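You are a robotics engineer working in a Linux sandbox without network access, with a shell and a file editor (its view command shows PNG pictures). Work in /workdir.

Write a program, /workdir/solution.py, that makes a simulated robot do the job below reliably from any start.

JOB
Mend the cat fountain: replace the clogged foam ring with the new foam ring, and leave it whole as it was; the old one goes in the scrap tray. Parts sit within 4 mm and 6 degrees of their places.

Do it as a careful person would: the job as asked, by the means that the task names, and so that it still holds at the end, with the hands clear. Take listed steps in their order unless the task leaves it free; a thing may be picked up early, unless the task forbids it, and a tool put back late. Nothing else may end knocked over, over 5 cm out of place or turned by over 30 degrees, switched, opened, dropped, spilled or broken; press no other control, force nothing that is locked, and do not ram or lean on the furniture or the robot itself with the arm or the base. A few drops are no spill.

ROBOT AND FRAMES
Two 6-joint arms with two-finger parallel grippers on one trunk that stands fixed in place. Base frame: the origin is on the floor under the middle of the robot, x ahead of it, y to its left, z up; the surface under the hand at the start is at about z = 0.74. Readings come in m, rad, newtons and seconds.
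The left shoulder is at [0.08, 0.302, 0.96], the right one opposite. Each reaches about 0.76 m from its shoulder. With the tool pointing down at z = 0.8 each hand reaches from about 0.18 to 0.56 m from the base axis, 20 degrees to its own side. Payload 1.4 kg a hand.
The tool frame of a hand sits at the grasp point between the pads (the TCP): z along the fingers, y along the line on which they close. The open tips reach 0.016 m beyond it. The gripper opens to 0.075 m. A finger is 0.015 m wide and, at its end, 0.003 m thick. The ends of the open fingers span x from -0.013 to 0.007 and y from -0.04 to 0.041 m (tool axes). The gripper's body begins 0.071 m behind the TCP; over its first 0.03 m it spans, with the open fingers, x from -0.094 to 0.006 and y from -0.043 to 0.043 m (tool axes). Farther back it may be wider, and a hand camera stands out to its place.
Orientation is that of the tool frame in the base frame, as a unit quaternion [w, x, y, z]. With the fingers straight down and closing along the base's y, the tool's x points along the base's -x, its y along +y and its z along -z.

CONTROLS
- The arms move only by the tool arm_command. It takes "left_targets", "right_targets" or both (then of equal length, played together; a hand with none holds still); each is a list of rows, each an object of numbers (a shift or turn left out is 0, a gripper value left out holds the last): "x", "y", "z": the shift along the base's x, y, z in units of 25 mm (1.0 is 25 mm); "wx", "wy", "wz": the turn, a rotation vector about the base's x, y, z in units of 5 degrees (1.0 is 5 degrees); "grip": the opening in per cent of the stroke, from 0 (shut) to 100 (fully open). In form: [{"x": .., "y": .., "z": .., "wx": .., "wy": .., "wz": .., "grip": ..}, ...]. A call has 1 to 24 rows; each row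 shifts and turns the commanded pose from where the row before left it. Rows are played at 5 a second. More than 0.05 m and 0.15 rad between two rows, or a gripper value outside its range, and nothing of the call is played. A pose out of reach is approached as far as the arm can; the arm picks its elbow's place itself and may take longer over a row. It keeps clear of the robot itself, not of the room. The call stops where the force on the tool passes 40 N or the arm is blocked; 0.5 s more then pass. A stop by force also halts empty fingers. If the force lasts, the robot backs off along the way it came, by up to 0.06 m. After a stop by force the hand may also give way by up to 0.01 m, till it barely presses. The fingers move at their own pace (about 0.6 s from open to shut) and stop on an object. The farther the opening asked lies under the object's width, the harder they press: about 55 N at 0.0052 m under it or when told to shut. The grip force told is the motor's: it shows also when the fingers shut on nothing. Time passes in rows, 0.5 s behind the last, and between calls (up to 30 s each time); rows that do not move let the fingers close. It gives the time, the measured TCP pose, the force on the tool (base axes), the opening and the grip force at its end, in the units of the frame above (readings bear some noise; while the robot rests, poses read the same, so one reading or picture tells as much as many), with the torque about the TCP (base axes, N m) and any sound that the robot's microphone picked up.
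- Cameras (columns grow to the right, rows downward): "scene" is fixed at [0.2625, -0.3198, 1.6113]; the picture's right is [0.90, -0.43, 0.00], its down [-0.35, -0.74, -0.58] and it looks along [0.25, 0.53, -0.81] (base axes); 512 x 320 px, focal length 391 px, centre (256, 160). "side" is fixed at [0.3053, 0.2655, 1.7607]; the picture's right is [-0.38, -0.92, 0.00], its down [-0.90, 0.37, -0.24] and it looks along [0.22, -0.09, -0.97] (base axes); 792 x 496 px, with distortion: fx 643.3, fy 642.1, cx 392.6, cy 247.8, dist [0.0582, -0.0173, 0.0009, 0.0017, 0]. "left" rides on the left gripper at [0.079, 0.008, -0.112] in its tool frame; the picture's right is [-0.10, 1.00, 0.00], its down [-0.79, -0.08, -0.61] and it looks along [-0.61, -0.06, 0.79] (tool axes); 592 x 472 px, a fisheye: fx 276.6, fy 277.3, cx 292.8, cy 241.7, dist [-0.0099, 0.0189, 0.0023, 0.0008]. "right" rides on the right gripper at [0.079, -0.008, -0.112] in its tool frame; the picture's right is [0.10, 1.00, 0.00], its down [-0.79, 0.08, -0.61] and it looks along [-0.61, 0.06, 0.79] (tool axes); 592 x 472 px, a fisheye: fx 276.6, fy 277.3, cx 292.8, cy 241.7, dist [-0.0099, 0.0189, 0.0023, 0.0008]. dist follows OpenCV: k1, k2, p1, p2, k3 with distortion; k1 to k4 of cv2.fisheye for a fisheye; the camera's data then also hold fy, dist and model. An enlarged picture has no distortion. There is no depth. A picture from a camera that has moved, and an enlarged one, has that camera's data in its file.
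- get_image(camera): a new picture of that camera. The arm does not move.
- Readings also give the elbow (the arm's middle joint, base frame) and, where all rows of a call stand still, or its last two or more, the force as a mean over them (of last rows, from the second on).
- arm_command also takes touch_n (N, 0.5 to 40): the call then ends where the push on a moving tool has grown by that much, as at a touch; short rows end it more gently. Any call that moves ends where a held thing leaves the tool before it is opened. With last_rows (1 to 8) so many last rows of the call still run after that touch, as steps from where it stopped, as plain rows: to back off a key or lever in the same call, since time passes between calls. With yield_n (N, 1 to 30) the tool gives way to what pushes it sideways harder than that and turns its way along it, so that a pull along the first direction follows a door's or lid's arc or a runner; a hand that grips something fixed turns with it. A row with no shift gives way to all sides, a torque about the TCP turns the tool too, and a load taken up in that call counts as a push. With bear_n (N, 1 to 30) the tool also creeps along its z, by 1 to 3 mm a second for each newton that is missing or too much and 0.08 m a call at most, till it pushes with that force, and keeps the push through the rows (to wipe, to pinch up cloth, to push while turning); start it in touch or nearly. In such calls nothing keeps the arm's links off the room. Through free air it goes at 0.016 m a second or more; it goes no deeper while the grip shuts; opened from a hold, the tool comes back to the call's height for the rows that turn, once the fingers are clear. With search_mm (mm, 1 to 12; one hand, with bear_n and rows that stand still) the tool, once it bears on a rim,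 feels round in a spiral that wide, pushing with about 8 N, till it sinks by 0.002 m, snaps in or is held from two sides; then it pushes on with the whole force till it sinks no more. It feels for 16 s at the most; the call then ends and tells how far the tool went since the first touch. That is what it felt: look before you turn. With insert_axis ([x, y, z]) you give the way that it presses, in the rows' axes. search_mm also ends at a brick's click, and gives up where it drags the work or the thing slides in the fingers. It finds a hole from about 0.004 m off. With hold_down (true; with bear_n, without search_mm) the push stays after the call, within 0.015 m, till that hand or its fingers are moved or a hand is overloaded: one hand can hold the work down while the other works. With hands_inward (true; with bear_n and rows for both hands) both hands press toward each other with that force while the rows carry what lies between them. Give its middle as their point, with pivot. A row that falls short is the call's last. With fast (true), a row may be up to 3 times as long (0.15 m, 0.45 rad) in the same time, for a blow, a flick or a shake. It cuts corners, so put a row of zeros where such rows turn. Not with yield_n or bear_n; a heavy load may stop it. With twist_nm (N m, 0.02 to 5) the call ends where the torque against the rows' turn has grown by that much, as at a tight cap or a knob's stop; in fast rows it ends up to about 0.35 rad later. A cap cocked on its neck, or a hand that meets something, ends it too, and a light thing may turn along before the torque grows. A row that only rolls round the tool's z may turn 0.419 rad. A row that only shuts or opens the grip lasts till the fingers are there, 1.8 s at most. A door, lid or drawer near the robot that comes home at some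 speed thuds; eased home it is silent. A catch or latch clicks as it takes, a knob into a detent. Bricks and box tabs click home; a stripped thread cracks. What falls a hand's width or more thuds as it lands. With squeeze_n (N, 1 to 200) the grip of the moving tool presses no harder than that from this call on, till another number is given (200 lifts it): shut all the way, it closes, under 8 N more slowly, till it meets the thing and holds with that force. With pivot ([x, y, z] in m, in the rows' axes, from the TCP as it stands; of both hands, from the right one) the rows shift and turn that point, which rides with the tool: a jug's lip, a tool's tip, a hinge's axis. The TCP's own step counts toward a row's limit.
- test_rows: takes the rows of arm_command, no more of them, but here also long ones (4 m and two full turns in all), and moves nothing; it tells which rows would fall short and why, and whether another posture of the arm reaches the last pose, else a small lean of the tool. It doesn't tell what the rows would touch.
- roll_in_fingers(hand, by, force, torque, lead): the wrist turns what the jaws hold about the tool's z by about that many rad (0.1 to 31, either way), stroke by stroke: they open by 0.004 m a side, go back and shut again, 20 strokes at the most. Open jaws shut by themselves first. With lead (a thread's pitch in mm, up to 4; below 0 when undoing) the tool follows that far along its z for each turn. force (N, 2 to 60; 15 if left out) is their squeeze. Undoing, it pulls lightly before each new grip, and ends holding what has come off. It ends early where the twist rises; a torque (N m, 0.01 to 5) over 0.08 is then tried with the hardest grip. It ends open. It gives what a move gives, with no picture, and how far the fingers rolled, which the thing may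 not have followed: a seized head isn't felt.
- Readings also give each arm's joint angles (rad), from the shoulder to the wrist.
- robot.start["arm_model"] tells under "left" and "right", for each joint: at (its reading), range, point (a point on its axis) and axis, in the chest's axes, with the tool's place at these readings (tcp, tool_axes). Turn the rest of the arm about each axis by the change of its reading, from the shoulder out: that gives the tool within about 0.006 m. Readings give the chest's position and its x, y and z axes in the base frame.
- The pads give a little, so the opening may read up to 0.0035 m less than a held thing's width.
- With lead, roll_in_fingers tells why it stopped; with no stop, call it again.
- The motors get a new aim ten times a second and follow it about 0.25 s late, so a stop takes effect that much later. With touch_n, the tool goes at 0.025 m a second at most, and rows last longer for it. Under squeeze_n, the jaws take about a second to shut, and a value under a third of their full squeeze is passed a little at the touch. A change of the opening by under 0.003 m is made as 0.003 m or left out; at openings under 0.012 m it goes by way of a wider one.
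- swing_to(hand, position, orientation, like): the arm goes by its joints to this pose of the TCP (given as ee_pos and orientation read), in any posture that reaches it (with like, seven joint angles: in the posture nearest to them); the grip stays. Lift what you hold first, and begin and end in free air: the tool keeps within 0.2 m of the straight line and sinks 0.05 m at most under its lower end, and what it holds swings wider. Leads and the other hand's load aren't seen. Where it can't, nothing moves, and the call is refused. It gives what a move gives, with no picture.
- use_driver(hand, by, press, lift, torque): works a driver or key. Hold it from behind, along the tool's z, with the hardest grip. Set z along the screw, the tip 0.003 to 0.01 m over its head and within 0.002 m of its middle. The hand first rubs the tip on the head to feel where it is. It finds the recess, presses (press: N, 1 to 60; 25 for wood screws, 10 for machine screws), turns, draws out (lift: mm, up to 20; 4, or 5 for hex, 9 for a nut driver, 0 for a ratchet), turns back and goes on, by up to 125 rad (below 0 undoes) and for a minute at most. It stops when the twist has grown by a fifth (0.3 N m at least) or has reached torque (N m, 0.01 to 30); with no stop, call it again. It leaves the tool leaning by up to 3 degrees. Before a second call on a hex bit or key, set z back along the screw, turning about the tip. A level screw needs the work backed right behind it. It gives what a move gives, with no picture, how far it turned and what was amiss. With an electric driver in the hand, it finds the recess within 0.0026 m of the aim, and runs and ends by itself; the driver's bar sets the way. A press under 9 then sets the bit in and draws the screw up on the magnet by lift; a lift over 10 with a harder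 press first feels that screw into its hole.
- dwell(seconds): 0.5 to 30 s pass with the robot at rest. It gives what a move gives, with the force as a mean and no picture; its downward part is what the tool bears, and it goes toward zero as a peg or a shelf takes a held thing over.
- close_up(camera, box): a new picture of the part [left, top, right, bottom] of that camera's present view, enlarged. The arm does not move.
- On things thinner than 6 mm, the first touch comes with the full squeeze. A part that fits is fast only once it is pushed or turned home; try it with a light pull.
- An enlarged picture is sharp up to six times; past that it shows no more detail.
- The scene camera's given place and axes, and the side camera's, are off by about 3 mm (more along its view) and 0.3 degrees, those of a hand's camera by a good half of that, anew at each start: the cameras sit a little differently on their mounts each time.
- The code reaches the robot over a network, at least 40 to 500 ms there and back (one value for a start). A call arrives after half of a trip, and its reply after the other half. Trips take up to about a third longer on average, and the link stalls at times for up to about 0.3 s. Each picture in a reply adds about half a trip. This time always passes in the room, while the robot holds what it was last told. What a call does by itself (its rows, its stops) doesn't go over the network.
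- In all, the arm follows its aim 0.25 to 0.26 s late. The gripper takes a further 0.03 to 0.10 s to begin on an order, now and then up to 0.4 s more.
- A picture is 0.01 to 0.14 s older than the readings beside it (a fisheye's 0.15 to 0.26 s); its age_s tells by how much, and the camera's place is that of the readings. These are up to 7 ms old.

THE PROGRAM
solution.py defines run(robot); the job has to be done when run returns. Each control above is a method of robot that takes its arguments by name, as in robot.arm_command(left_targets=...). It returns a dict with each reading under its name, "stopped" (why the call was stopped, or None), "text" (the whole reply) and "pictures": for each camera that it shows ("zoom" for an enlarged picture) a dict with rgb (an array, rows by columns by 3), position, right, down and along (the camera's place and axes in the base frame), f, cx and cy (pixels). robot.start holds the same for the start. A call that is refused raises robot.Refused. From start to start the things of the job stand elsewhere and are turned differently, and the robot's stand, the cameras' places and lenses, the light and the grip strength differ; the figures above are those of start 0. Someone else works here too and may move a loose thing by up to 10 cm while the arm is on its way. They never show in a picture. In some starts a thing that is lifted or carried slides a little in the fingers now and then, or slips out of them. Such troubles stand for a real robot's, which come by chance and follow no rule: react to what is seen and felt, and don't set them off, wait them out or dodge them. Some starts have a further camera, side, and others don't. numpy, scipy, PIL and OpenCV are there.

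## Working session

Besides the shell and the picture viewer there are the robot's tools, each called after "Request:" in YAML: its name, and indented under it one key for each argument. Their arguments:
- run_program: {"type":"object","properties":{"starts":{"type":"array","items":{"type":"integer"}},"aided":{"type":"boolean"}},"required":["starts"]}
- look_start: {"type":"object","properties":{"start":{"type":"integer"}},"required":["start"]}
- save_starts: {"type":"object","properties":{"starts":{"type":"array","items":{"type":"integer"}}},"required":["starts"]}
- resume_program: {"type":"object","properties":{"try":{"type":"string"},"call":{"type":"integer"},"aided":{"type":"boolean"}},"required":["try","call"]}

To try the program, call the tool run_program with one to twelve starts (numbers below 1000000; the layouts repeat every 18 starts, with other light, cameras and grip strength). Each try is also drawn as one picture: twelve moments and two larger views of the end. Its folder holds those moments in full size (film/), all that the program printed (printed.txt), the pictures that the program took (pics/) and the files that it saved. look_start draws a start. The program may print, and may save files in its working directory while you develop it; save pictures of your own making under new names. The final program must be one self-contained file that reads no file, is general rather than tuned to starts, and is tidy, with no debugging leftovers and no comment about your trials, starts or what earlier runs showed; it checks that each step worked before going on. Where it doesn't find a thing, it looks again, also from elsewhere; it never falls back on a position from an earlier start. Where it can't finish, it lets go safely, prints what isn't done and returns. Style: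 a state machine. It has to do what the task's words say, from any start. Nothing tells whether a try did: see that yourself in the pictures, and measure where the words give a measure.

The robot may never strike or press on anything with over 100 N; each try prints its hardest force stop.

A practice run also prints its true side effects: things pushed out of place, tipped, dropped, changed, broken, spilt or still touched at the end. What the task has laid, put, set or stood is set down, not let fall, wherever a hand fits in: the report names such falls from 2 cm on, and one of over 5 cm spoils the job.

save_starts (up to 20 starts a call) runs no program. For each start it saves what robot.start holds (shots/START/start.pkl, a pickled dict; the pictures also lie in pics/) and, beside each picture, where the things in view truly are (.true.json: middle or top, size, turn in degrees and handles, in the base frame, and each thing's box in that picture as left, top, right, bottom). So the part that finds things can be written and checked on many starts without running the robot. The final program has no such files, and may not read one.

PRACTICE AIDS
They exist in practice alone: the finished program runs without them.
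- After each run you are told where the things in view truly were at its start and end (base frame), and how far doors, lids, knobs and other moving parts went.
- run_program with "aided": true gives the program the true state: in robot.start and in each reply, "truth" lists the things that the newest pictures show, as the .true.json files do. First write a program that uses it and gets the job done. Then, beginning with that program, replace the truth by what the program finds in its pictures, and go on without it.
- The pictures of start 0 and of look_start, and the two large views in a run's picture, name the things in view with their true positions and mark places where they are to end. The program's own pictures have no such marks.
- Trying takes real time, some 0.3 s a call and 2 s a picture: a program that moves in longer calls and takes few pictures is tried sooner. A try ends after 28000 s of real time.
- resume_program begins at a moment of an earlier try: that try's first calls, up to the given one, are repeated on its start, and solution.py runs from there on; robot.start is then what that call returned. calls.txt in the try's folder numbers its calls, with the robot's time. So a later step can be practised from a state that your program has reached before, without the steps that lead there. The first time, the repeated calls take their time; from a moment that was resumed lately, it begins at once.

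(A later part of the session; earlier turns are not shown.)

```bash
cd /workdir && cat src/e_bench.py src/f_scene.py src/g_plan.py
```

```text
# ---------------------------------------------------------------- the bench from above

CELL = 0.005
CORNER = np.array([0.1, -0.6])
CELLS = np.stack(np.meshgrid(np.arange(160), np.arange(300), indexing='ij'), -1) * CELL + CORNER
UNKNOWN_HEIGHT = 0.1  # taken for things that are no part of the job


def cell_points(height):
    return np.c_[CELLS.reshape(-1, 2), np.full(CELLS[..., 0].size, height)]


def cell_value(grid, points):
    cells = np.round((np.asarray(points)[..., :2] - CORNER) / CELL).astype(int).clip(0, np.array(grid.shape) - 1)
    return grid[cells[..., 0], cells[..., 1]]


def disc(centre, radius):
    return np.linalg.norm(CELLS - centre[:2], axis=-1) <= radius


def distance_to(mask):
    return cv2.distanceTransform(np.uint8(~mask), cv2.DIST_L2, 5) * CELL


def tones(view, points):
    """Redness, blueness and lightness at these points, as logarithms."""
    rgb = np.log(cv2.GaussianBlur(view.rgb.astype(np.float32), (0, 0), 1.0) + 4)
    red, green, blue = sample(rgb, view.project(points).reshape(-1, 1, 2) if len(points) < 30000
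                              else view.project(points).reshape(CELLS.shape)).reshape(-1, 3).T
    return np.c_[red - green, blue - green, green]


def wood_tone(view, bench):
    """The tone of the bench: the commonest warm one in front of the robot."""
    points = cell_points(bench)[::7]
    points = points[(abs(points[:, 0] - 0.48) < 0.2) & (abs(points[:, 1] - 0.15) < 0.45)]
    points = points[view.sees(points)]
    if len(points) < 30:
        return None
    found = tones(view, points)
    warmth = found[:, 0] - found[:, 1]
    tone = np.median(found[warmth >= np.median(warmth)], axis=0)
    for _ in range(4):
        miss = np.linalg.norm((found - tone) / [0.08, 0.13, 0.6], axis=1)
        tone = found[miss <= max(1, np.quantile(miss, 0.1))].mean(0)
    return tone


def colour_map(view, colour, bench, height=0.0):
    """Which cells show a colour at that height over the bench, and which are seen at all."""
    points, wood = cell_points(bench + height), wood_tone(view, bench)
    if wood is None:
        return np.zeros(CELLS.shape[:2], bool), np.zeros(CELLS.shape[:2], bool)
    red, blue, light = (tones(view, points) - wood).T
    is_wood = (np.hypot(red / 0.1, blue / 0.17) < 1) & (light > -0.7) & (light < 0.5)
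    shows = {'wood': is_wood,
             'grey': ~is_wood & (red < 0) & (red > -0.45) & (blue > 0.1),
             'dark': (light < -0.35) & (abs(red) < 0.25) & (blue < 0.25),
             'yellow': (blue < -0.35) & (red < 0.25),
             'red': red > 0.45}[colour]
    steep = unit(view.eye - points)[:, 2] > 0.3
    seen = (view.sees(points) & steep).reshape(CELLS.shape[:2])
    return shows.reshape(seen.shape) & seen, seen


def blobs(view, colour, radius, bench, height, count=4):
    """The likeliest places for a patch of that colour and size, set in other colours."""
    shows = np.float32(colour_map(view, colour, bench, height)[0])
    span = int((radius + 0.025) / CELL)
    apart = np.hypot(*np.mgrid[-span:span + 1, -span:span + 1]) * CELL
    inner, outer = apart <= radius, (apart > radius + CELL) & (apart <= radius + 0.025)
    match = cv2.filter2D(shows, -1, inner / inner.sum() - outer / outer.sum())
    peaks = np.argwhere((match == cv2.dilate(match, np.ones((span + 1, span + 1)))) & (match > 0.15))
    return [np.r_[CELLS[i, j], bench] for i, j in sorted(peaks, key=lambda p: -match[p[0], p[1]])[:count]]


def sightings(views, shape, colour, bench, height):
    """Places where a shape may stand, as (place, {view's number: fit}); those that most views agree on first."""
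    groups = []
    for number, view in enumerate(views):
        for place in blobs(view, colour, shape.radius, bench, height):
            fit = locate(view, shape, upright(place), 0.025, np.array([0.02, 0.02, 0.012, 0.07]))
            if fit.score > 0.3:
                group = next((fits for first, fits in groups if norm(first - place) < 0.06), None)
                if group is None:
                    groups.append((place, {number: fit}))
                elif number not in group or group[number].score < fit.score:
                    group[number] = fit
    return sorted(groups, key=lambda group: -sum(fit.score - 0.25 for fit in group[1].values()))


def tray_in(view, bench):
    """The scrap tray in a view, as (how well its size fits, its pose), or None."""
    red = np.uint8(colour_map(view, 'red', bench, 0.003)[0] & colour_map(view, 'red', bench, TRAY_HEIGHT - 0.002)[0])
    red = cv2.morphologyEx(red, cv2.MORPH_CLOSE, np.ones((3, 3)))
    found = []
    for contour in cv2.findContours(red, cv2.RETR_EXTERNAL, cv2.CHAIN_APPROX_NONE)[0]:
        middle, size, angle = cv2.minAreaRect(np.ascontiguousarray(contour[:, 0, ::-1]))
        size = (np.array(size) + 0.5) * CELL
        misfit = abs(np.sort(size) - TRAY_SIZE).max()
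        if misfit < 0.03:
            yaw = np.radians(angle) + (np.pi / 2 if size[0] > size[1] else 0)
            found.append((misfit, upright(np.r_[np.array(middle) * CELL + CORNER, bench], yaw)))
    return min(found, key=lambda f: f[0], default=None)


class BenchMap:
    """Where the bench is bare, and where things stand that are no part of the job."""

    def __init__(self, views, bench, known):
        votes = sum(np.uint8(colour_map(view, 'wood', bench)[0]) for view in views)
        bare = cv2.morphologyEx(np.uint8(votes >= 2), cv2.MORPH_CLOSE, np.ones((3, 3)))
        broad = cv2.morphologyEx(bare, cv2.MORPH_OPEN, np.ones((9, 9)))
        _, labels, stats, _ = cv2.connectedComponentsWithStats(broad)
        if len(stats) < 2:
            raise Trouble('no bare bench is in view')
        largest = np.uint8(labels == 1 + stats[1:, cv2.CC_STAT_AREA].argmax())
        top = cv2.fillConvexPoly(np.zeros_like(bare), cv2.convexHull(cv2.findNonZero(largest)), 1) > 0
        bare = (bare > 0) & top
        for centre, radius, _ in known:
            bare |= top & disc(centre, radius + 0.02)
        self.room = distance_to(~bare)
        self.gap = distance_to(cv2.morphologyEx(np.uint8(top & ~bare), cv2.MORPH_OPEN, np.ones((4, 4))) > 0)


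# ---------------------------------------------------------------- what is where

FOUNTAIN = 'fountain'
BENCH_HEIGHT = 0.74
CLEAR_FIT, FAINT_FIT = 0.42, 0.3


@dataclass
class Hold:
    arm: Arm
    part: Part
    grip: np.ndarray  # the part's pose in the tool frame

    @property
    def pose(self):
        return self.arm.pose @ self.grip

    def tool_for(self, pose):
        return pose @ inverse(self.grip)


def slack_for(reach):
    return reach * np.array([1, 1, 0.4, 2])


def hull(shape, pose):
    return carry(pose, np.vstack([circle(shape.radius, z, 12) for z in (0, shape.height)]))


class Scene:
    """What is known about the things of the job, and the ways to see them."""

    def __init__(self, arms):
        things = (FOUNTAIN, OLD_RING, *MENDED)
        self.calibration = Calibration(arms, things, BENCH_HEIGHT)
        self.stack = list(AS_FOUND)  # the parts in the bowl, bottom first
        self.loose = [NEW_RING]  # the parts that stand on the bench
        self.yaw = dict.fromkeys(things, 0.0)
        self.hold = self.tray = self.map = None

    @property
    def bench(self):
        return self.calibration.bench

    def place(self, thing):
        if thing in self.stack:
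            return self.calibration.place(FOUNTAIN) + thing.seat * UP
        return self.calibration.place(thing)

    def pose(self, thing):
        return upright(self.place(thing), self.yaw[thing])

    def shape(self, thing):
        if thing == FOUNTAIN:
            return stack((BOWL, 0), *((part.shape, part.seat) for part in self.stack))
        return thing.shape

    def cylinders(self, but=()):
        """The things on the bench, as (centre, radius, height)."""
        found = [(self.place(part), part.shape.radius, part.shape.height) for part in self.loose if part not in but]
        if FOUNTAIN not in but:
            found += [(self.place(FOUNTAIN), TOP.shape.radius, TOP.seat + 0.01),
                      (self.place(FOUNTAIN), DAISY.shape.radius, self.shape(FOUNTAIN).height + 0.003)]
        if self.tray is not None and TRAY not in but:
            found.append((self.tray[:3, 3], norm(TRAY_SIZE) / 2 - 0.005, TRAY_HEIGHT))
        return found

    def view_of(self, shot, thing):
        """A shot's view, with the other things as screens."""
        view = shot.view
        if self.hold and self.hold.part != thing:
            view.screens.append(shape_screen(self.hold.part.shape, self.hold.pose, -0.002))
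        if thing in self.stack:
            others = stack((BOWL, 0), *((part.shape, part.seat) for part in self.stack if part != thing))
            view.screens.append(shape_screen(others, self.pose(FOUNTAIN), 3e-4))
        elif thing in self.loose:
            view.screens.append(shape_screen(self.shape(FOUNTAIN), self.pose(FOUNTAIN)))
        return view

    def measure(self, shot, thing, reach, least):
        """Fit a thing on the bench in a shot and learn from it. Gives its place as seen from there, or None."""
        fit = locate(self.view_of(shot, thing), self.shape(thing), self.pose(thing), reach, slack_for(reach))
        if fit.score < least:
            return None
        for spread in (None, 0.03):
            if spread:
                self.calibration.set_place(thing, fit.pose[:3, 3], spread)
            accepted, pose = self.calibration.update(shot, thing, fit)
            if accepted:
                if self.shape(thing).petals:
                    self.yaw[thing] += wrap(yaw_of(pose) - self.yaw[thing], thing.symmetry)
                return pose[:3, 3]
        return None

    def observe(self, arm, thing):
        """Look at a thing on the bench, ever more widely. Gives its place as seen from the hand."""
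        for reach, least in ((0.012, CLEAR_FIT), (0.04, CLEAR_FIT), (0.04, FAINT_FIT)):
            if least == CLEAR_FIT:
                shot = arm.close_up(hull(self.shape(thing), self.pose(thing)), reach)
            place = self.measure(shot, thing, reach, least)
            if place is not None:
                return place
        raise Missing(thing)

    def seated_pose(self, arm, part):
        """Look at a part in the fountain. Gives its pose as seen from its seat, or None."""
        shot = arm.close_up(hull(self.shape(FOUNTAIN), self.pose(FOUNTAIN)), 0.012)
        fountain = self.measure(shot, FOUNTAIN, 0.012, FAINT_FIT)
        if fountain is None:
            return None
        seat = upright(fountain + part.seat * UP, self.yaw[part])
        fit = locate(self.view_of(shot, part), part.shape, seat, 0.006, np.array([0.005, 0.005, 0.004, 0.05]))
        return inverse(seat) @ fit.pose if fit.score > FAINT_FIT else None

    def look_in_hand(self):
        """Measure how the held part sits in the fingers."""
        hold = self.hold
        shot = hold.arm.close_up(hull(hold.part.shape, hold.pose), 0.012)
        closing = hold.grip[1, :3]
        dent = max(1 - (shot.opening + 0.001) / (2 * hold.part.shape.radius), 0) * hold.part.soft
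        oval = frame(np.eye(3) - dent * np.outer(closing, closing))
        fit = locate(shot.view, hold.part.shape, hold.pose @ oval, 0.01, np.array([0.005, 0.005, 0.005, 0.1]))
        if fit.score < FAINT_FIT:
            raise Trouble(f'the {hold.part.name} is not seen in the hand')
        hold.grip = inverse(hold.arm.pose) @ fit.pose @ np.linalg.inv(oval)

    def find(self, thing, shots, fixed):
        """Search wide pictures for a thing on the bench."""
        shape = self.shape(thing)
        colour, height = ('grey', TOP.seat) if thing == FOUNTAIN else (thing.colour, shape.height / 2)
        views = [shot.view for shot in shots] + fixed
        for place, fits in sightings(views, shape, colour, self.bench, height):
            if thing != FOUNTAIN and any(norm((place - c)[:2]) < r for c, r, _ in self.cylinders([thing])):
                continue
            surest = max(fits, key=lambda number: (number >= len(shots), fits[number].score))
            self.calibration.set_place(thing, fits[surest].pose[:3, 3], 0.01 if surest >= len(shots) else 0.04)
            for shot in shots:
                self.measure(shot, thing, 0.04, FAINT_FIT)
            return True
        return False

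    def find_tray(self, views):
        found = [tray for tray in (tray_in(view, self.bench) for view in views) if tray]
        if found:
            self.tray = min(found, key=lambda tray: tray[0])[1]
        return bool(found)


# ---------------------------------------------------------------- planning

LEANS = np.radians([20, 12, 28, 35, 42, 49])
SWINGS = np.radians([0, 15, -15, 30, -30, 50, -50, 70, -70])
HOVER = 0.04  # of the TCP over a thing's top


def grasp_pose(part, place, heading, lean):
    axes = attitude(heading, lean)
    return frame(axes, place + part.hold * UP - axes @ [-0.003, 0, part.depth])


@dataclass
class Route:
    """How a part is taken, and the spot where it is parked if it does not go straight to its end."""
    arm: Arm
    heading: float
    lean: float
    spot: np.ndarray = None


class Planner:
    """Chooses hand poses, paths and parking spots that are within reach and clear of everything."""

    def __init__(self, scene, left, right):
        self.scene, self.left, self.right = scene, left, right

    def clearance(self, tool, but=(), load=None):
        """The gap (m) that the hand, and the part it carries, leave to the things on the bench."""
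        scene = self.scene
        centres, radii = carry(tool, HAND_BALLS[:, :3]), HAND_BALLS[:, 3]
        gaps = [(centres[:, 2] - scene.bench - radii)[radii > 0.018]]
        if load:
            rim = carry(tool @ load.grip, circle(load.part.shape.radius, 0, 12))
            centres, radii = np.vstack([centres, rim, rim.mean(0)]), np.r_[radii, np.zeros(13)]
        things = [(np.linalg.norm((centres - c)[:, :2], axis=1) - r, h) for c, r, h in scene.cylinders(but)]
        if scene.map:
            things.append((cell_value(scene.map.gap, centres), UNKNOWN_HEIGHT))
        for aside, height in things:
            gaps.append(np.hypot(aside.clip(0), (centres[:, 2] - scene.bench - height).clip(0)) - radii)
        return min(gap.min() for gap in gaps)

    def path(self, start, goal):
        """Waypoints that lead to the goal over everything in the way."""
        for level in min(start[2, 3], goal[2, 3]) + np.arange(0, 0.2, 0.015):
            first, last = (shifted(pose, max(level - pose[2, 3], 0) * UP) for pose in (start, goal))
            shift, spin = difference(first, last)
            between = (frame(turn(t * spin) @ first[:3, :3], first[:3, 3] + t * shift) for t in np.linspace(0, 1, 20))
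            if all(self.clearance(pose, load=self.scene.hold) > 0.012 for pose in between):
                break
        return first, last, goal

    def workable(self, arm, tool, but, rise):
        """Whether the hand has room at a pose and can come down to it from rise (m) above."""
        spare = 0.008 if angle_between(tool[:3, 2], -UP) > max(LEANS) - 0.05 else 0.03
        return (self.clearance(tool, but) > 0.008 and arm.reaches(tool, spare)
                and arm.reaches(shifted(tool, rise * UP), spare * 0.7))

    def heading_at(self, arm, part, place, lean, within=None):
        """A heading for the hand that holds a part at a place, or None."""
        rise = TUBE_TOP + 0.02 - part.seat if within == FOUNTAIN else 0.05
        for heading in arm.heading_to(place) + SWINGS:
            if self.workable(arm, grasp_pose(part, place, heading, lean), (part, within), rise):
                return heading
        return None

    def end_of(self, arm, part, lean):
        """Where a part ends and the hand's heading there, or None if it can't get there like this."""
        scene = self.scene
        if part == OLD_RING:
            middle = scene.tray[:3, 3] + TRAY_FLOOR * UP
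            shorts = (0, 0.008, 0.016) if lean == max(LEANS) else (0,)
            ends = [(middle - short * ahead(arm.heading_to(middle)), TRAY) for short in shorts]
        else:
            ends = [(scene.place(FOUNTAIN) + part.seat * UP, FOUNTAIN)] * (arm is self.left)
        for place, within in ends:
            heading = self.heading_at(arm, part, place, lean, within)
            if heading is not None:
                return place, heading
        return None

    def ways_to_take(self, part, place, within):
        for lean in LEANS:
            for arm in (self.left,) if within else (self.left, self.right):
                heading = self.heading_at(arm, part, place, lean, within)
                if heading is not None:
                    yield Route(arm, heading, lean)

    def direct(self, part, place, within=None):
        """A route from a place straight to the part's end, or None."""
        return next((way for way in self.ways_to_take(part, place, within)
                     if self.end_of(way.arm, part, way.lean)), None)

    def route(self, part, park):
        """How to take a part, and where to park it if it is to be parked or can't go straight to its end."""
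        source = part, self.scene.place(part), FOUNTAIN if part in self.scene.stack else None
        route = None if park else self.direct(*source)
        if route:
            return route
        for way in self.ways_to_take(*source):
            way.spot = self.spot(way.arm, part, way.lean)
            if way.spot is not None:
                return way
        raise Trouble(f'no way was found to move the {part.name}')

    def spots(self, part, taken):
        """Free places for a part, the handiest first."""
        scene = self.scene
        room = scene.map.room - 0.01
        for centre, radius, _ in scene.cylinders([part]) + taken:
            room = np.minimum(room, np.linalg.norm(CELLS - centre[:2], axis=-1) - radius - 0.015)
        spare = room - max(part.shape.radius, 0.04)
        goal = scene.tray[:2, 3] if part == OLD_RING else scene.place(FOUNTAIN)[:2]
        reach = np.min([np.linalg.norm(CELLS - arm.shoulder[:2], axis=-1) for arm in (self.left, self.right)], axis=0)
        cost = np.linalg.norm(CELLS - goal, axis=-1) + abs(reach - 0.42) - 4 * spare.clip(None, 0.025)
        cost[(spare < 0) | (reach > 0.62)] = np.inf
        for _ in range(40):
            cell = np.unravel_index(cost.argmin(), cost.shape)
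            if np.isinf(cost[cell]):
                return
            yield np.r_[CELLS[cell], scene.bench]
            cost[disc(CELLS[cell], 0.03)] = np.inf

    def spot(self, arm, part, lean):
        """A place to park a part, from which it can go on to its end; room is left for larger parts."""
        larger = [other for other in (TOP, FILTER) if other in self.scene.stack and other != part]
        taken = []
        for each in (*larger, part):
            place = next((place for place in self.spots(each, taken)
                          if self.heading_at(arm, each, place, lean) is not None and self.direct(each, place)), None)
            if place is None:
                return None
            taken.append((place, max(each.shape.radius, 0.04), each.shape.height))
        return place

    def fitting_yaw(self, hold, home):
        """The yaw to give a held part in the fountain: the one it had, or one that looks the same."""
        arm, part = hold.arm, hold.part
        place = self.scene.place(FOUNTAIN) + part.seat * UP
        radial = yaw_of(hold.pose) + wrap(arm.heading_to(place) - heading_of(arm.pose))
        home = radial if home is None else radial + wrap(home - radial)
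        alike = sorted(home + part.symmetry * np.arange(-18, 19), key=lambda yaw: abs(yaw - radial))
        for yaw in [home] * (abs(home - radial) < 1) + alike[:9]:
            if self.workable(arm, hold.tool_for(upright(place, yaw)), [FOUNTAIN], TUBE_TOP + 0.02 - part.seat):
                return yaw
        raise Trouble(f'the {part.name} cannot be brought over the fountain')

    def pressing_lean(self):
        """The least lean at which the hand reaches the daisy's top."""
        top = self.scene.place(FOUNTAIN) + 0.14 * UP
        heading = self.left.heading_to(top)
        return next((lean for lean in sorted(LEANS) if self.left.reaches(frame(attitude(heading, lean), top), 0.012)),
                    max(LEANS))

    def prying_axes(self):
        """The hand's heading and axes for spreading its fingers between the top and the daisy."""
        place = self.scene.place(FOUNTAIN)
        for heading in self.left.heading_to(place) + np.radians([0, 20, -20, 40, -40, 60, -60, 80, -80]):
            for roll in (1, -1):
                axes = attitude(heading, np.radians(66)) @ turn(roll * np.pi / 2 * UP)
                poses = [frame(axes, place - back * ahead(heading) + up * UP) for back, up in ((0.04, 0.09), (0.1, 0.115))]
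                if all(self.workable(self.left, pose, [FOUNTAIN], 0.04) for pose in poses):
                    return heading, axes
        raise Trouble('the hand finds no room beside the daisy')
```

```bash
cd /workdir && cat src/h_job.py dev/probe.py dev/lib.py dev/build.sh dev/edit.py dev/geo.py
```

```text
# ---------------------------------------------------------------- the job

class State(Enum):
    SURVEY = 'survey'
    LOOSEN = 'loosen'
    TAKE = 'take'
    PARK = 'park'
    SCRAP = 'scrap'
    FIT = 'fit'
    PRESS = 'press'
    CHECK = 'check'
    RECOVER = 'recover'
    DONE = 'done'


class Job:
    """The state machine. Each state's method checks its own result and gives the next state."""

    def __init__(self, robot):
        self.link = Link(robot)
        self.left, self.right = Arm(self.link, 'left'), Arm(self.link, 'right')
        self.scene = Scene([self.left, self.right])
        self.planner = Planner(self.scene, self.left, self.right)
        self.home_yaw = {}
        self.latched, self.scrapped = True, False
        self.busy = self.route = self.trouble = None

    def run(self):
        state = State.SURVEY
        while state is not State.DONE:
            try:
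                state = getattr(self, state.value)()
            except Trouble as trouble:
                self.trouble, state = trouble, State.RECOVER

    def next_part(self):
        """The part to move next, and whether it only has to get out of the way."""
        stack = self.scene.stack
        if tuple(stack) != MENDED[:len(stack)]:
            return stack[-1], stack[-1] != OLD_RING
        if not self.scrapped:
            return OLD_RING, False
        return (MENDED[len(stack)] if len(stack) < len(MENDED) else None), False

    def next_state(self):
        part, _ = self.next_part()
        if self.scene.hold:
            if self.route.spot is not None:
                return State.PARK
            return State.SCRAP if self.scene.hold.part == OLD_RING else State.FIT
        if part is None:
            return State.CHECK if self.latched else State.PRESS
        return State.LOOSEN if self.latched else State.TAKE

    # ---- motions that several states share

    def travel(self, arm, goal):
        if self.busy not in (None, arm):
            self.withdraw(self.busy)
        self.busy = arm
        arm.move(*self.planner.path(arm.pose, goal))

    def withdraw(self, arm):
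        rest = frame(attitude(0, 0.5), [0.22, np.sign(arm.shoulder[1]) * 0.36, self.scene.bench + 0.26])
        arm.move(*self.planner.path(arm.pose, rest))
        self.busy = None

    def hover(self, arm, thing, heading, lean, above=HOVER):
        """Bring the hand over a thing on the bench and look at it."""
        top = self.scene.place(thing) + self.scene.shape(thing).height * UP
        self.travel(arm, frame(attitude(heading, lean), top + above * UP))
        return self.scene.observe(arm, thing)

    def release(self, opening=FULL_OPENING):
        hold, self.scene.hold = self.scene.hold, None
        self.scene.yaw[hold.part] = yaw_of(hold.pose)
        hold.arm.grip(opening)

    def rise_over(self, arm, height):
        """Lift the TCP to the hovering height over a thing that is so high."""
        arm.lift(self.scene.bench + height + HOVER - arm.pose[2, 3], 0.02)

    # ---- the states

    def survey(self):
        scene, left = self.scene, self.left
        shots, fixed = [left.shoot(), self.right.shoot()], []
        self.right.move(frame(attitude(0, 0.5), [0.22, -0.36, scene.bench + 0.26]))
        for heading in np.radians([60, 25, -10, -45]):
            left.move(frame(attitude(heading, 0.1), np.r_[left.shoulder[:2], scene.bench + 0.26] + 0.27 * ahead(heading)))
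            shots.append(left.shoot())
            if abs(heading) > 0.7:
                fixed += [View(self.link.call('get_image', camera=name)['pictures'][name])
                          for name in ('scene', 'side') if name in self.link.robot.start['pictures']]
        self.busy = left
        if not scene.find(FOUNTAIN, shots, fixed):
            raise Trouble('the fountain was not found')
        views = [shot.view for shot in shots] + fixed
        if not scene.find_tray(views):
            raise Trouble('the scrap tray was not found')
        if not scene.find(NEW_RING, shots, fixed):
            raise Trouble('the new ring was not found')
        scene.map = BenchMap(views, scene.bench, scene.cylinders())
        return self.next_state()

    def loosen(self):
        """Pop the daisy's push fit by spreading the fingers under it, as a pull would lift the whole fountain."""
        scene, arm = self.scene, self.left
        for above in (0.09, 0.05):
            self.hover(arm, FOUNTAIN, arm.heading_to(scene.place(FOUNTAIN)), np.radians(25), above)
        if not self.home_yaw:
            seen = scene.seated_pose(arm, DAISY)
            scene.yaw[DAISY] += 0 if seen is None else wrap(yaw_of(seen), DAISY.symmetry)
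            self.home_yaw = {part: scene.yaw[part] for part in (FILTER, TOP, DAISY)}
        heading, axes = self.planner.prying_axes()
        forward = ahead(heading)
        arm.move(frame(axes, scene.place(FOUNTAIN) - 0.08 * forward + 0.15 * UP))
        arm.grip(0, squeeze_n=200)
        arm.settle(frame(axes, scene.place(FOUNTAIN) - 0.075 * forward + 0.105 * UP), 0.002)
        tips = scene.observe(arm, FOUNTAIN) - 0.0245 * forward + DAISY.seat * UP
        arm.settle(frame(axes, tips - axes @ FINGERTIP), 0.001)
        self.link.sounds = ''
        for opening in (0.02, 0.026, 0.029, 0.032, 0.035, 0.038, 0.041):
            arm.grip(opening)
            if 'pop' in self.link.sounds:
                self.latched = False
                break
        arm.grip(0)
        back = shifted(arm.pose, -0.06 * axes[:, 2])
        arm.move(back, shifted(back, 0.04 * UP))
        if self.latched:
            raise Trouble('the daisy did not come loose')
        return self.next_state()

    def take(self):
        scene = self.scene
        part, park = self.next_part()
        self.route = route = self.planner.route(part, park)
        arm, seated = route.arm, part in scene.stack
        base, height = (FOUNTAIN, part.seat) if seated else (part, 0)
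        arm.grip(FULL_OPENING)
        place = self.hover(arm, base, route.heading, route.lean)
        if seated and part == DAISY:
            seen = scene.seated_pose(arm, DAISY)
            scene.yaw[DAISY] += 0 if seen is None else wrap(yaw_of(seen), DAISY.symmetry)
        arm.settle(grasp_pose(part, place + (height + 0.025) * UP, route.heading, route.lean), 0.002)
        place = scene.observe(arm, base) + height * UP
        grasp = grasp_pose(part, place, route.heading, route.lean)
        if arm.lower(grasp, 0.01) > 0.003:
            raise Trouble(f'the fingers did not get down to the {part.name}')
        arm.settle(grasp, 0.0015, 3)
        arm.grip(part.width if part.soft else 0, squeeze_n=part.squeeze)
        if abs(arm.opening - part.width) > 0.005:
            raise Trouble(f'the fingers did not close on the {part.name}')
        scene.hold = Hold(arm, part, inverse(arm.pose) @ upright(place, scene.yaw[part]))
        (scene.stack if seated else scene.loose).remove(part)
        arm.lift(TUBE_TOP + 0.018 - part.seat if seated else 0.025)
        scene.look_in_hand()
        return self.next_state()

    def set_down(self, place, heading):
        """Stand the held part at a place."""
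        hold = self.scene.hold
        yaw = yaw_of(hold.pose) + wrap(heading - heading_of(hold.arm.pose))
        self.travel(hold.arm, hold.tool_for(upright(place + 0.04 * UP, yaw)))
        self.scene.look_in_hand()
        hold.arm.settle(hold.tool_for(upright(place + 0.02 * UP, yaw)), 0.002, 4)
        if hold.arm.lower(hold.tool_for(upright(place - 0.005 * UP, yaw)), 0.006) > 0.012:
            raise Trouble(f'something is in the way of the {hold.part.name}')

    def park(self):
        scene, route = self.scene, self.route
        arm, part = scene.hold.arm, scene.hold.part
        self.set_down(route.spot, self.planner.heading_at(arm, part, route.spot, route.lean))
        scene.calibration.set_place(part, scene.hold.pose[:3, 3], 0.01)
        self.release()
        scene.loose.append(part)
        self.rise_over(arm, part.shape.height)
        scene.observe(arm, part)
        return self.next_state()

    def scrap(self):
        scene, arm = self.scene, self.scene.hold.arm
        self.set_down(*self.planner.end_of(arm, OLD_RING, self.route.lean))
        scene.calibration.set_place(OLD_RING, scene.hold.pose[:3, 3], 0.01)
        self.release(0.067)
        self.rise_over(arm, OLD_RING.shape.height + TRAY_FLOOR)
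        self.scrapped = True
        return self.next_state()

    def fit(self):
        scene, hold = self.scene, self.scene.hold
        arm, part = hold.arm, hold.part
        yaw = self.planner.fitting_yaw(hold, self.home_yaw.get(part))

        def tool_at(height):
            return hold.tool_for(upright(place + height * UP, yaw))

        place = scene.place(FOUNTAIN)
        self.travel(arm, tool_at(TUBE_TOP + 0.02))
        for offset in [np.zeros(3)] * 2 + list(circle(0.0018, 0, 6)):
            for _ in range(4):
                scene.look_in_hand()
                place = scene.observe(arm, FOUNTAIN) + offset
                shift, spin = difference(arm.pose, tool_at(part.entry + 0.005))
                if norm(shift[:2]) < part.play / 2 and abs(shift[2]) < 0.004 and norm(spin) < 0.015:
                    break
                arm.settle(tool_at(part.entry + 0.005), part.play / 2, 5)
            if arm.lower(tool_at(part.entry - 0.008), 0.004, 0.016) < 0.003:
                break
            arm.lift(0.006)
        else:
            raise Trouble(f'the {part.name} does not go on')
        place = np.r_[hold.pose[:2, 3], place[2]]
        if arm.lower(tool_at(part.seat - 0.002), 0.008) > 0.008:
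            raise Trouble(f'the {part.name} sticks on its way down')
        self.release()
        scene.stack.append(part)
        self.rise_over(arm, scene.shape(FOUNTAIN).height)
        seen = scene.seated_pose(arm, part)
        if seen is None or norm(seen[:3, 3]) > 0.004 or tilt_of(seen) > 0.08:
            raise Trouble(f'the {part.name} does not sit right')
        return self.next_state()

    def press(self):
        """Push the daisy home with a fingertip on each side of its spout."""
        scene, arm = self.scene, self.left
        heading, lean = arm.heading_to(scene.place(FOUNTAIN)), self.planner.pressing_lean()
        axes = attitude(heading, lean)
        arm.grip(0.026)
        place = self.hover(arm, FOUNTAIN, heading, lean)
        arm.settle(frame(axes, place + 0.128 * UP - axes @ FINGERTIP), 0.0015)
        place = scene.observe(arm, FOUNTAIN)
        arm.lower(frame(axes, place + 0.1115 * UP - axes @ FINGERTIP), 0.006)
        joints, self.link.sounds = arm.joints, ''
        for force in range(0, 40, 2):
            poses = [arm.bent(joints, -newtons * UP, point=FINGERTIP) for newtons in (force, force + 1, force + 2)]
            try:
                arm.play([difference(a, b) for a, b in zip(poses, poses[1:])])
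            except Trouble:
                break
            if 'snap' in self.link.sounds:
                arm.play(rows_between(poses[-1], arm.chain(joints)[0], 0.012))
                break
        self.latched = 'snap' in self.link.sounds
        arm.relax()
        self.rise_over(arm, scene.shape(FOUNTAIN).height + 0.015)
        if not self.latched:
            raise Trouble('the daisy did not snap home')
        return self.next_state()

    def check(self):
        self.withdraw(self.left)
        return State.DONE

    def recover(self):
        print('Not done:', self.trouble)
        return State.DONE


def run(robot):
    Job(robot).run()
# ---- probe (development only)
import pickle, time, traceback
np.set_printoptions(precision=4,suppress=True,linewidth=200)
LOG=[]; _J=[]; _N=[0]
def _note(*a):
    line=' '.join(str(x) for x in a); LOG.append(dict(kind='note',text=line,n=_N[0])); return line
_call=Link.call
def _logged(self,name,**kw):
    try: r=_call(self,name,**kw)
    except Exception as e:
        print(_note('REFUSED',name,repr(e)[:200])); raise
    _N[0]+=1
    e=dict(kind='call',n=_N[0],name=name,args=kw,r={k:v for k,v in r.items() if k!='pictures'})
    if _J: e['pose']={a.side:a.pose for a in (_J[0].left,_J[0].right)}
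    pics=r.get('pictures') or {}
    e['pics']={k:dict(p,rgb=cv2.imencode('.png',np.ascontiguousarray(p['rgb']))[1]) for k,p in pics.items()}
    LOG.append(e)
    heard=[l for l in r['text'].splitlines() if l.startswith('heard')]
    if r['stopped'] or heard: print(_note('  #%d'%_N[0],r['stopped'] or '',*heard))
    return r
Link.call=_logged
_locate=locate
def locate(view,shape,expected,reach,slack):
    fit=_locate(view,shape,expected,reach,slack)
    LOG.append(dict(kind='fit',n=_N[0],lens=view.lens,cam=view.pose,shape=dict(shape.__dict__),expected=expected,reach=reach,slack=slack,pose=fit.pose,score=fit.score,points=fit.points,px=outline(view,shape,fit.pose)[1] if fit.points else np.zeros((0,2))))
    return fit
def _wrap_state(name):
    f=getattr(Job,name)
    def g(self):
        sc=self.scene; part=sc.hold.part if sc.hold else self.next_part()[0]
        t=time.process_time(); n=_N[0]; _note('STATE',name,getattr(part,'name',''))
        try: return f(self)
        except Trouble as e:
            print(_note('  TROUBLE #%d'%_N[0],e)); raise
        finally:
            r=self.route
            print(_note('%s %s #%d-%d t%.0f cpu%.1f'%(name,getattr(part,'name',''),n,_N[0],self.link.readings['clock'],time.process_time()-t),
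                  '%s h%.0f l%.0f %s'%(r.arm.side,np.degrees(r.heading),np.degrees(r.lean),'' if r.spot is None else r.spot[:2]) if name=='take' and r else ''))
    setattr(Job,name,g)
for _s in State:
    if _s is not State.DONE: _wrap_state(_s.value)
def run(robot):
    try:
        job=Job(robot); _J.append(job); job.run()
    except Exception: traceback.print_exc(); print(traceback.format_exc()[-1500:])
    finally:
        if _J:
            sc=job.scene; LOG.append(dict(kind='end',n=_N[0],state=sc.calibration.state,map=None if not sc.map else (sc.map.room,sc.map.gap),tray=sc.tray))
        LOG.append(dict(kind='start',n=0,start={k:v for k,v in robot.start.items()}))
        pickle.dump(LOG,open('log.pkl','wb'))
import sys,pickle,glob
sys.path.insert(0,'/workdir/dev')
exec(open('/workdir/dev/clean.py').read())
np.set_printoptions(precision=4,suppress=True,linewidth=200)
def grid(ims,n=3,out='/workdir/pics/a.png',k=1):
    h=max(i.shape[0] for i in ims); w=max(i.shape[1] for i in ims)
    ims=[cv2.copyMakeBorder(i,0,h-i.shape[0],0,w-i.shape[1],0) for i in ims]
    while len(ims)%n: ims.append(0*ims[0])
    im=np.vstack([np.hstack(ims[i:i+n]) for i in range(0,len(ims),n)])
    cv2.imwrite(out,cv2.resize(im,None,fx=k,fy=k,interpolation=cv2.INTER_AREA))
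def rundir(r):
    r=str(r); return glob.glob(f'/workdir/runs/{int(r.split(":")[0]):03d}_start{r.split(":")[1] if ":" in r else "*"}')[0]
def log(r): return pickle.load(open(rundir(r)+'/log.pkl','rb'))
def pic(e):
    p=next(iter(e['pics'].values())); return dict(p,rgb=cv2.imdecode(p['rgb'],1))
def pics(L): return {e['n']:e for e in L if e['kind']=='call' and e['pics']}
def annotated(L,n,dots=True):
    p=pic(pics(L)[n]); im=np.ascontiguousarray(p['rgb'][:,:,::-1]); txt='#%d'%n
    for f in L:
        if f['kind']=='fit' and f['n']>=n and np.allclose(f['lens']['position'],p['position']) and f['lens']['cx']==p['cx'] and f['n']<n+30 and (f['n']==n or 'model' in p or n<20):
            txt+=' %.2f'%f['score']
            if dots and f['score']>.2:
                for u in f['px']: cv2.circle(im,tuple(np.round(u*8).astype(int)),6,(0,0,255),-1,cv2.LINE_AA,3)
    cv2.putText(im,txt,(4,18),0,.6,(255,0,0),2); return im
def trace(L,a,b,side='left'):
    for e in L:
        if not a<=e['n']<=b: continue
        if e['kind']=='call' and f'{side}_ft_force' in e['r']:
            r=e['r']; rows=e['args'].get(f'{side}_targets',[]); d=25*np.array([[w.get(k,0) for k in 'xyz'] for w in rows]).sum(0) if rows else np.zeros(3)
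            print(e['n'],'cmd',d.round(1),'at',(1e3*(e['pose'][side][:3,3]-[0,0,.74])).round(1),'F',r[f'{side}_ft_force'],'o',r[f'{side}_opening'],r[f'{side}_gripper_force'],*['grip %.0f'%w['grip'] for w in rows if 'grip' in w],r['stopped'] or '')
        if e['kind']=='fit': print(e['n'],'  fit r%.3f'%max(s[1] for s in e['shape']['solids']),round(e['score'],2),e['points'],(1e3*(e['pose'][:3,3]-[0,0,.74])).round(1),'tilt',np.degrees(e['pose'][:2,2]).round(1),'moved',(1e3*(e['pose']-e['expected'])[:3,3]).round(1))
        if e['kind']=='note': print(e['n'],e['text'])
def pieces(v,shape,pose,spacing=3):
    out=[]
    for j,c in enumerate(shape.circles): out.append((j,outline(v,Shape((c,),(),shape.solids),pose,spacing)))
    for j,w in enumerate(shape.walls):
        try: out.append((100+j,outline(v,Shape((),(w,),shape.solids),pose,spacing)))
        except ValueError: pass
    out=[(j,o) for j,o in out if len(o[0])]
    return np.concatenate([[j]*len(o[0]) for j,o in out]),*[np.vstack([o[k] for j,o in out]) for k in range(3)]
def bundle(build,par,free,views,poses,widths=(4,3,2,2)):
    for Wd in widths:
        N=len(views); K=len(free); M=build(par); rows=[]
        for i,v in enumerate(views):
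            P=poses[i]; I,W,uv,n=pieces(v,M,P); d,q=v.nearest_edges(uv,n,Wd); c=P[:3,3]
            J=np.zeros((len(W),K+5*N)); S=lambda D:((v.project(W+1e-5*D)-uv)*n).sum(1)/1e-5
            J[:,K+5*i:K+5*i+5]=np.stack([S(m) for m in (*np.eye(3),np.cross([1,0,0],W-c),np.cross([0,1,0],W-c))],1)
            rad=unit(carry(inverse(P),W)*[1,1,0])@P[:3,:3].T
            for k,name in enumerate(free):
                p2=dict(par); p2[name]+=1e-5; M2=build(p2); D=np.zeros_like(W)
                for j,(a,b) in enumerate(zip(M.circles,M2.circles)): D[I==j]=(b[0]-a[0])*rad[I==j]+(b[1]-a[1])*P[:3,2]
                for j,(a,b) in enumerate(zip(M.walls,M2.walls)): D[I==100+j]=(b[0]-a[0])*rad[I==100+j]
                J[:,k]=S(D/1e-5)
            rows.append((J,d,q,I))
        J=np.vstack([r[0] for r in rows]); d,q,I=(np.concatenate([r[k] for r in rows]) for k in (1,2,3)); x=np.zeros(J.shape[1])
        for c in (Wd/2,Wd/3,Wd/4):
            w=q**2/(1+((d-J@x)/c)**2)**2
            x=np.linalg.solve(J.T@(w[:,None]*J)+np.diag([.003**-2]*K+([.02**-2]*3+[.1**-2]*2)*N),J.T@(w*d))
        for k,name in enumerate(free): par[name]+=x[k]
        for i in range(N):
            y=x[K+5*i:K+5*i+5]; poses[i]=shifted(about(poses[i][:3,3],turn([y[3],y[4],0]))@poses[i],y[:3])
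    print({k:round(float(par[k]),4) for k in par})
    print(' '.join('%d:q%.2f/%.2f'%(j,np.mean(q[I==j]*(abs(d[I==j])<1.2)),np.median(d[I==j])) for j in np.unique(I)))
def bundle2(build,par,free,views,poses,widths=(4,3,2,2)):
    for Wd in widths:
        N=len(views); K=len(free); M=build(par); rows=[]
        for i,v in enumerate(views):
            P=poses[i]; W,uv,n=outline(v,M,P,3); d,q=v.nearest_edges(uv,n,Wd); c=P[:3,3]
            J=np.zeros((len(W),K+6*N)); S=lambda D:((v.project(W+1e-5*D)-uv)*n).sum(1)/1e-5
            J[:,K+6*i:K+6*i+6]=np.stack([S(m) for m in (*np.eye(3),*(np.cross(a,W-c) for a in np.eye(3)))],1)
            for k,name in enumerate(free):
                p2=dict(par); p2[name]+=1e-9; J[:,k]=S((outline(v,build(p2),P,3)[0]-W)/1e-9)
            rows.append((J,d,q))
        J=np.vstack([r[0] for r in rows]); d,q=(np.concatenate([r[k] for r in rows]) for k in (1,2)); x=np.zeros(J.shape[1])
        for c in (Wd/2,Wd/3,Wd/4):
            w=q**2/(1+((d-J@x)/c)**2)**2
            x=np.linalg.solve(J.T@(w[:,None]*J)+np.diag([.002**-2]*K+([.02**-2]*3+[.1**-2]*3)*N),J.T@(w*d))
        for k,name in enumerate(free): par[name]+=x[k]
        for i in range(N):
            y=x[K+6*i:K+6*i+6]; poses[i]=shifted(about(poses[i][:3,3],turn(y[3:]))@poses[i],y[:3])
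    print({k:round(float(par[k]),4) for k in par},[round(float(np.mean(r[2]*np.exp(-.5*r[1]**2))),2) for r in rows])

def views_of(L,ns):
    out=[];poses=[]
    for n in ns:
        f=[f for f in L if f['kind']=='fit' and f['n']==n][-1]; v=View(pic(pics(L)[n])); v.pose=f['cam']; out.append(v); poses.append(f['pose'].copy())
    return out,poses
def truths(L,*names):
    last={}
    for n,e in pics(L).items():
        for t in e['r'].get('truth') or []:
            if any(k in t['name'] for k in names) and 'centre' in t:
                v=(tuple(t['centre']),t['yaw'],t['tilt'])
                if last.get(t['name'])!=v: print(n,t['name'],*v)
                last[t['name']]=v
class _R: pass
def rebuild(L):
    r=_R(); r.start=L[-1]['start']; j=Job(r); end=[e for e in L if e['kind']=='end'][0]; sc=j.scene
    sc.calibration.state=end['state'].copy(); j.left.errors=end['state'][:9]; j.right.errors=end['state'][9:18]
    sc.tray=end['tray']; sc.map=BenchMap.__new__(BenchMap); sc.map.room,sc.map.gap=end['map']
    for e in L:
        if e['kind']=='call': j.link.readings.update(e['r'])
    return j
#!/bin/bash
cd /workdir
python3 - "$@" <<'P'
import sys,glob
s='\n\n\n'.join(open(f).read().strip('\n') for f in sorted(glob.glob('src/[a-z]_*.py')))+'\n'
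open('dev/clean.py','w').write(s)
for extra in sys.argv[1:]: s+='\n'+open(f'dev/{extra}.py').read()
compile(s,'solution.py','exec'); open('solution.py','w').write(s); print(len(s.splitlines()),'lines')
P
def sub(p,*pairs):
    p='/workdir/'+p; s=open(p).read()
    for a,b in pairs:
        assert s.count(a)==1,(p,a,s.count(a)); s=s.replace(a,b)
    open(p,'w').write(s)
def between(p,a,b,new):
    p='/workdir/'+p; s=open(p).read(); i=s.index(a); j=s.index(b,i) if b else len(s)
    open(p,'w').write(s[:i]+new+s[j:])
import numpy as np, cv2, json, pickle, glob
from scipy.spatial.transform import Rotation as Rot
def camR(c): 
    R=np.array([c['right'],c['down'],c['along']],float).T
    u,_,vt=np.linalg.svd(R); return u@vt
def proj_c(c,P):
    P=np.atleast_2d(P)
    f=c['f']; fy=c.get('fy',f); m=c.get('model')
    if m=='fisheye':
        r=np.hypot(P[:,0],P[:,1]); th=np.arctan2(r,P[:,2]); k=c['dist']; t2=th*th
        d=th*(1+t2*(k[0]+t2*(k[1]+t2*(k[2]+t2*k[3]))))/np.maximum(r,1e-12)
        x,y=P[:,0]*d,P[:,1]*d
    else:
        x,y=P[:,0]/P[:,2],P[:,1]/P[:,2]
        if m=='radial':
            k1,k2,p1,p2,k3=c['dist']; r2=x*x+y*y; g=1+r2*(k1+r2*(k2+r2*k3))
            x,y=x*g+2*p1*x*y+p2*(r2+2*x*x), y*g+p1*(r2+2*y*y)+2*p2*x*y
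    return np.c_[c['cx']+f*x,c['cy']+fy*y]
def proj(c,P): return proj_c(c,(np.atleast_2d(P)-np.array(c['position']))@camR(c))
def truth(s):
    T={}
    for f in glob.glob(f'shots/{s}/pics/*.true.json'):
        for t in json.load(open(f))['things']: T[t['name']]=t
    return T
def start(s): return pickle.load(open(f'shots/{s}/start.pkl','rb'))
def circ(c,r,z,n=90):
    a=np.linspace(0,2*np.pi,n); return np.c_[c[0]+r*np.cos(a),c[1]+r*np.sin(a),np.full(n,z)]
def draw(im,uv,col,k=1):
    cv2.polylines(im,[np.round(((uv+.5)*k-.5)*16).astype(np.int32)],False,col,1,cv2.LINE_AA,4)
```

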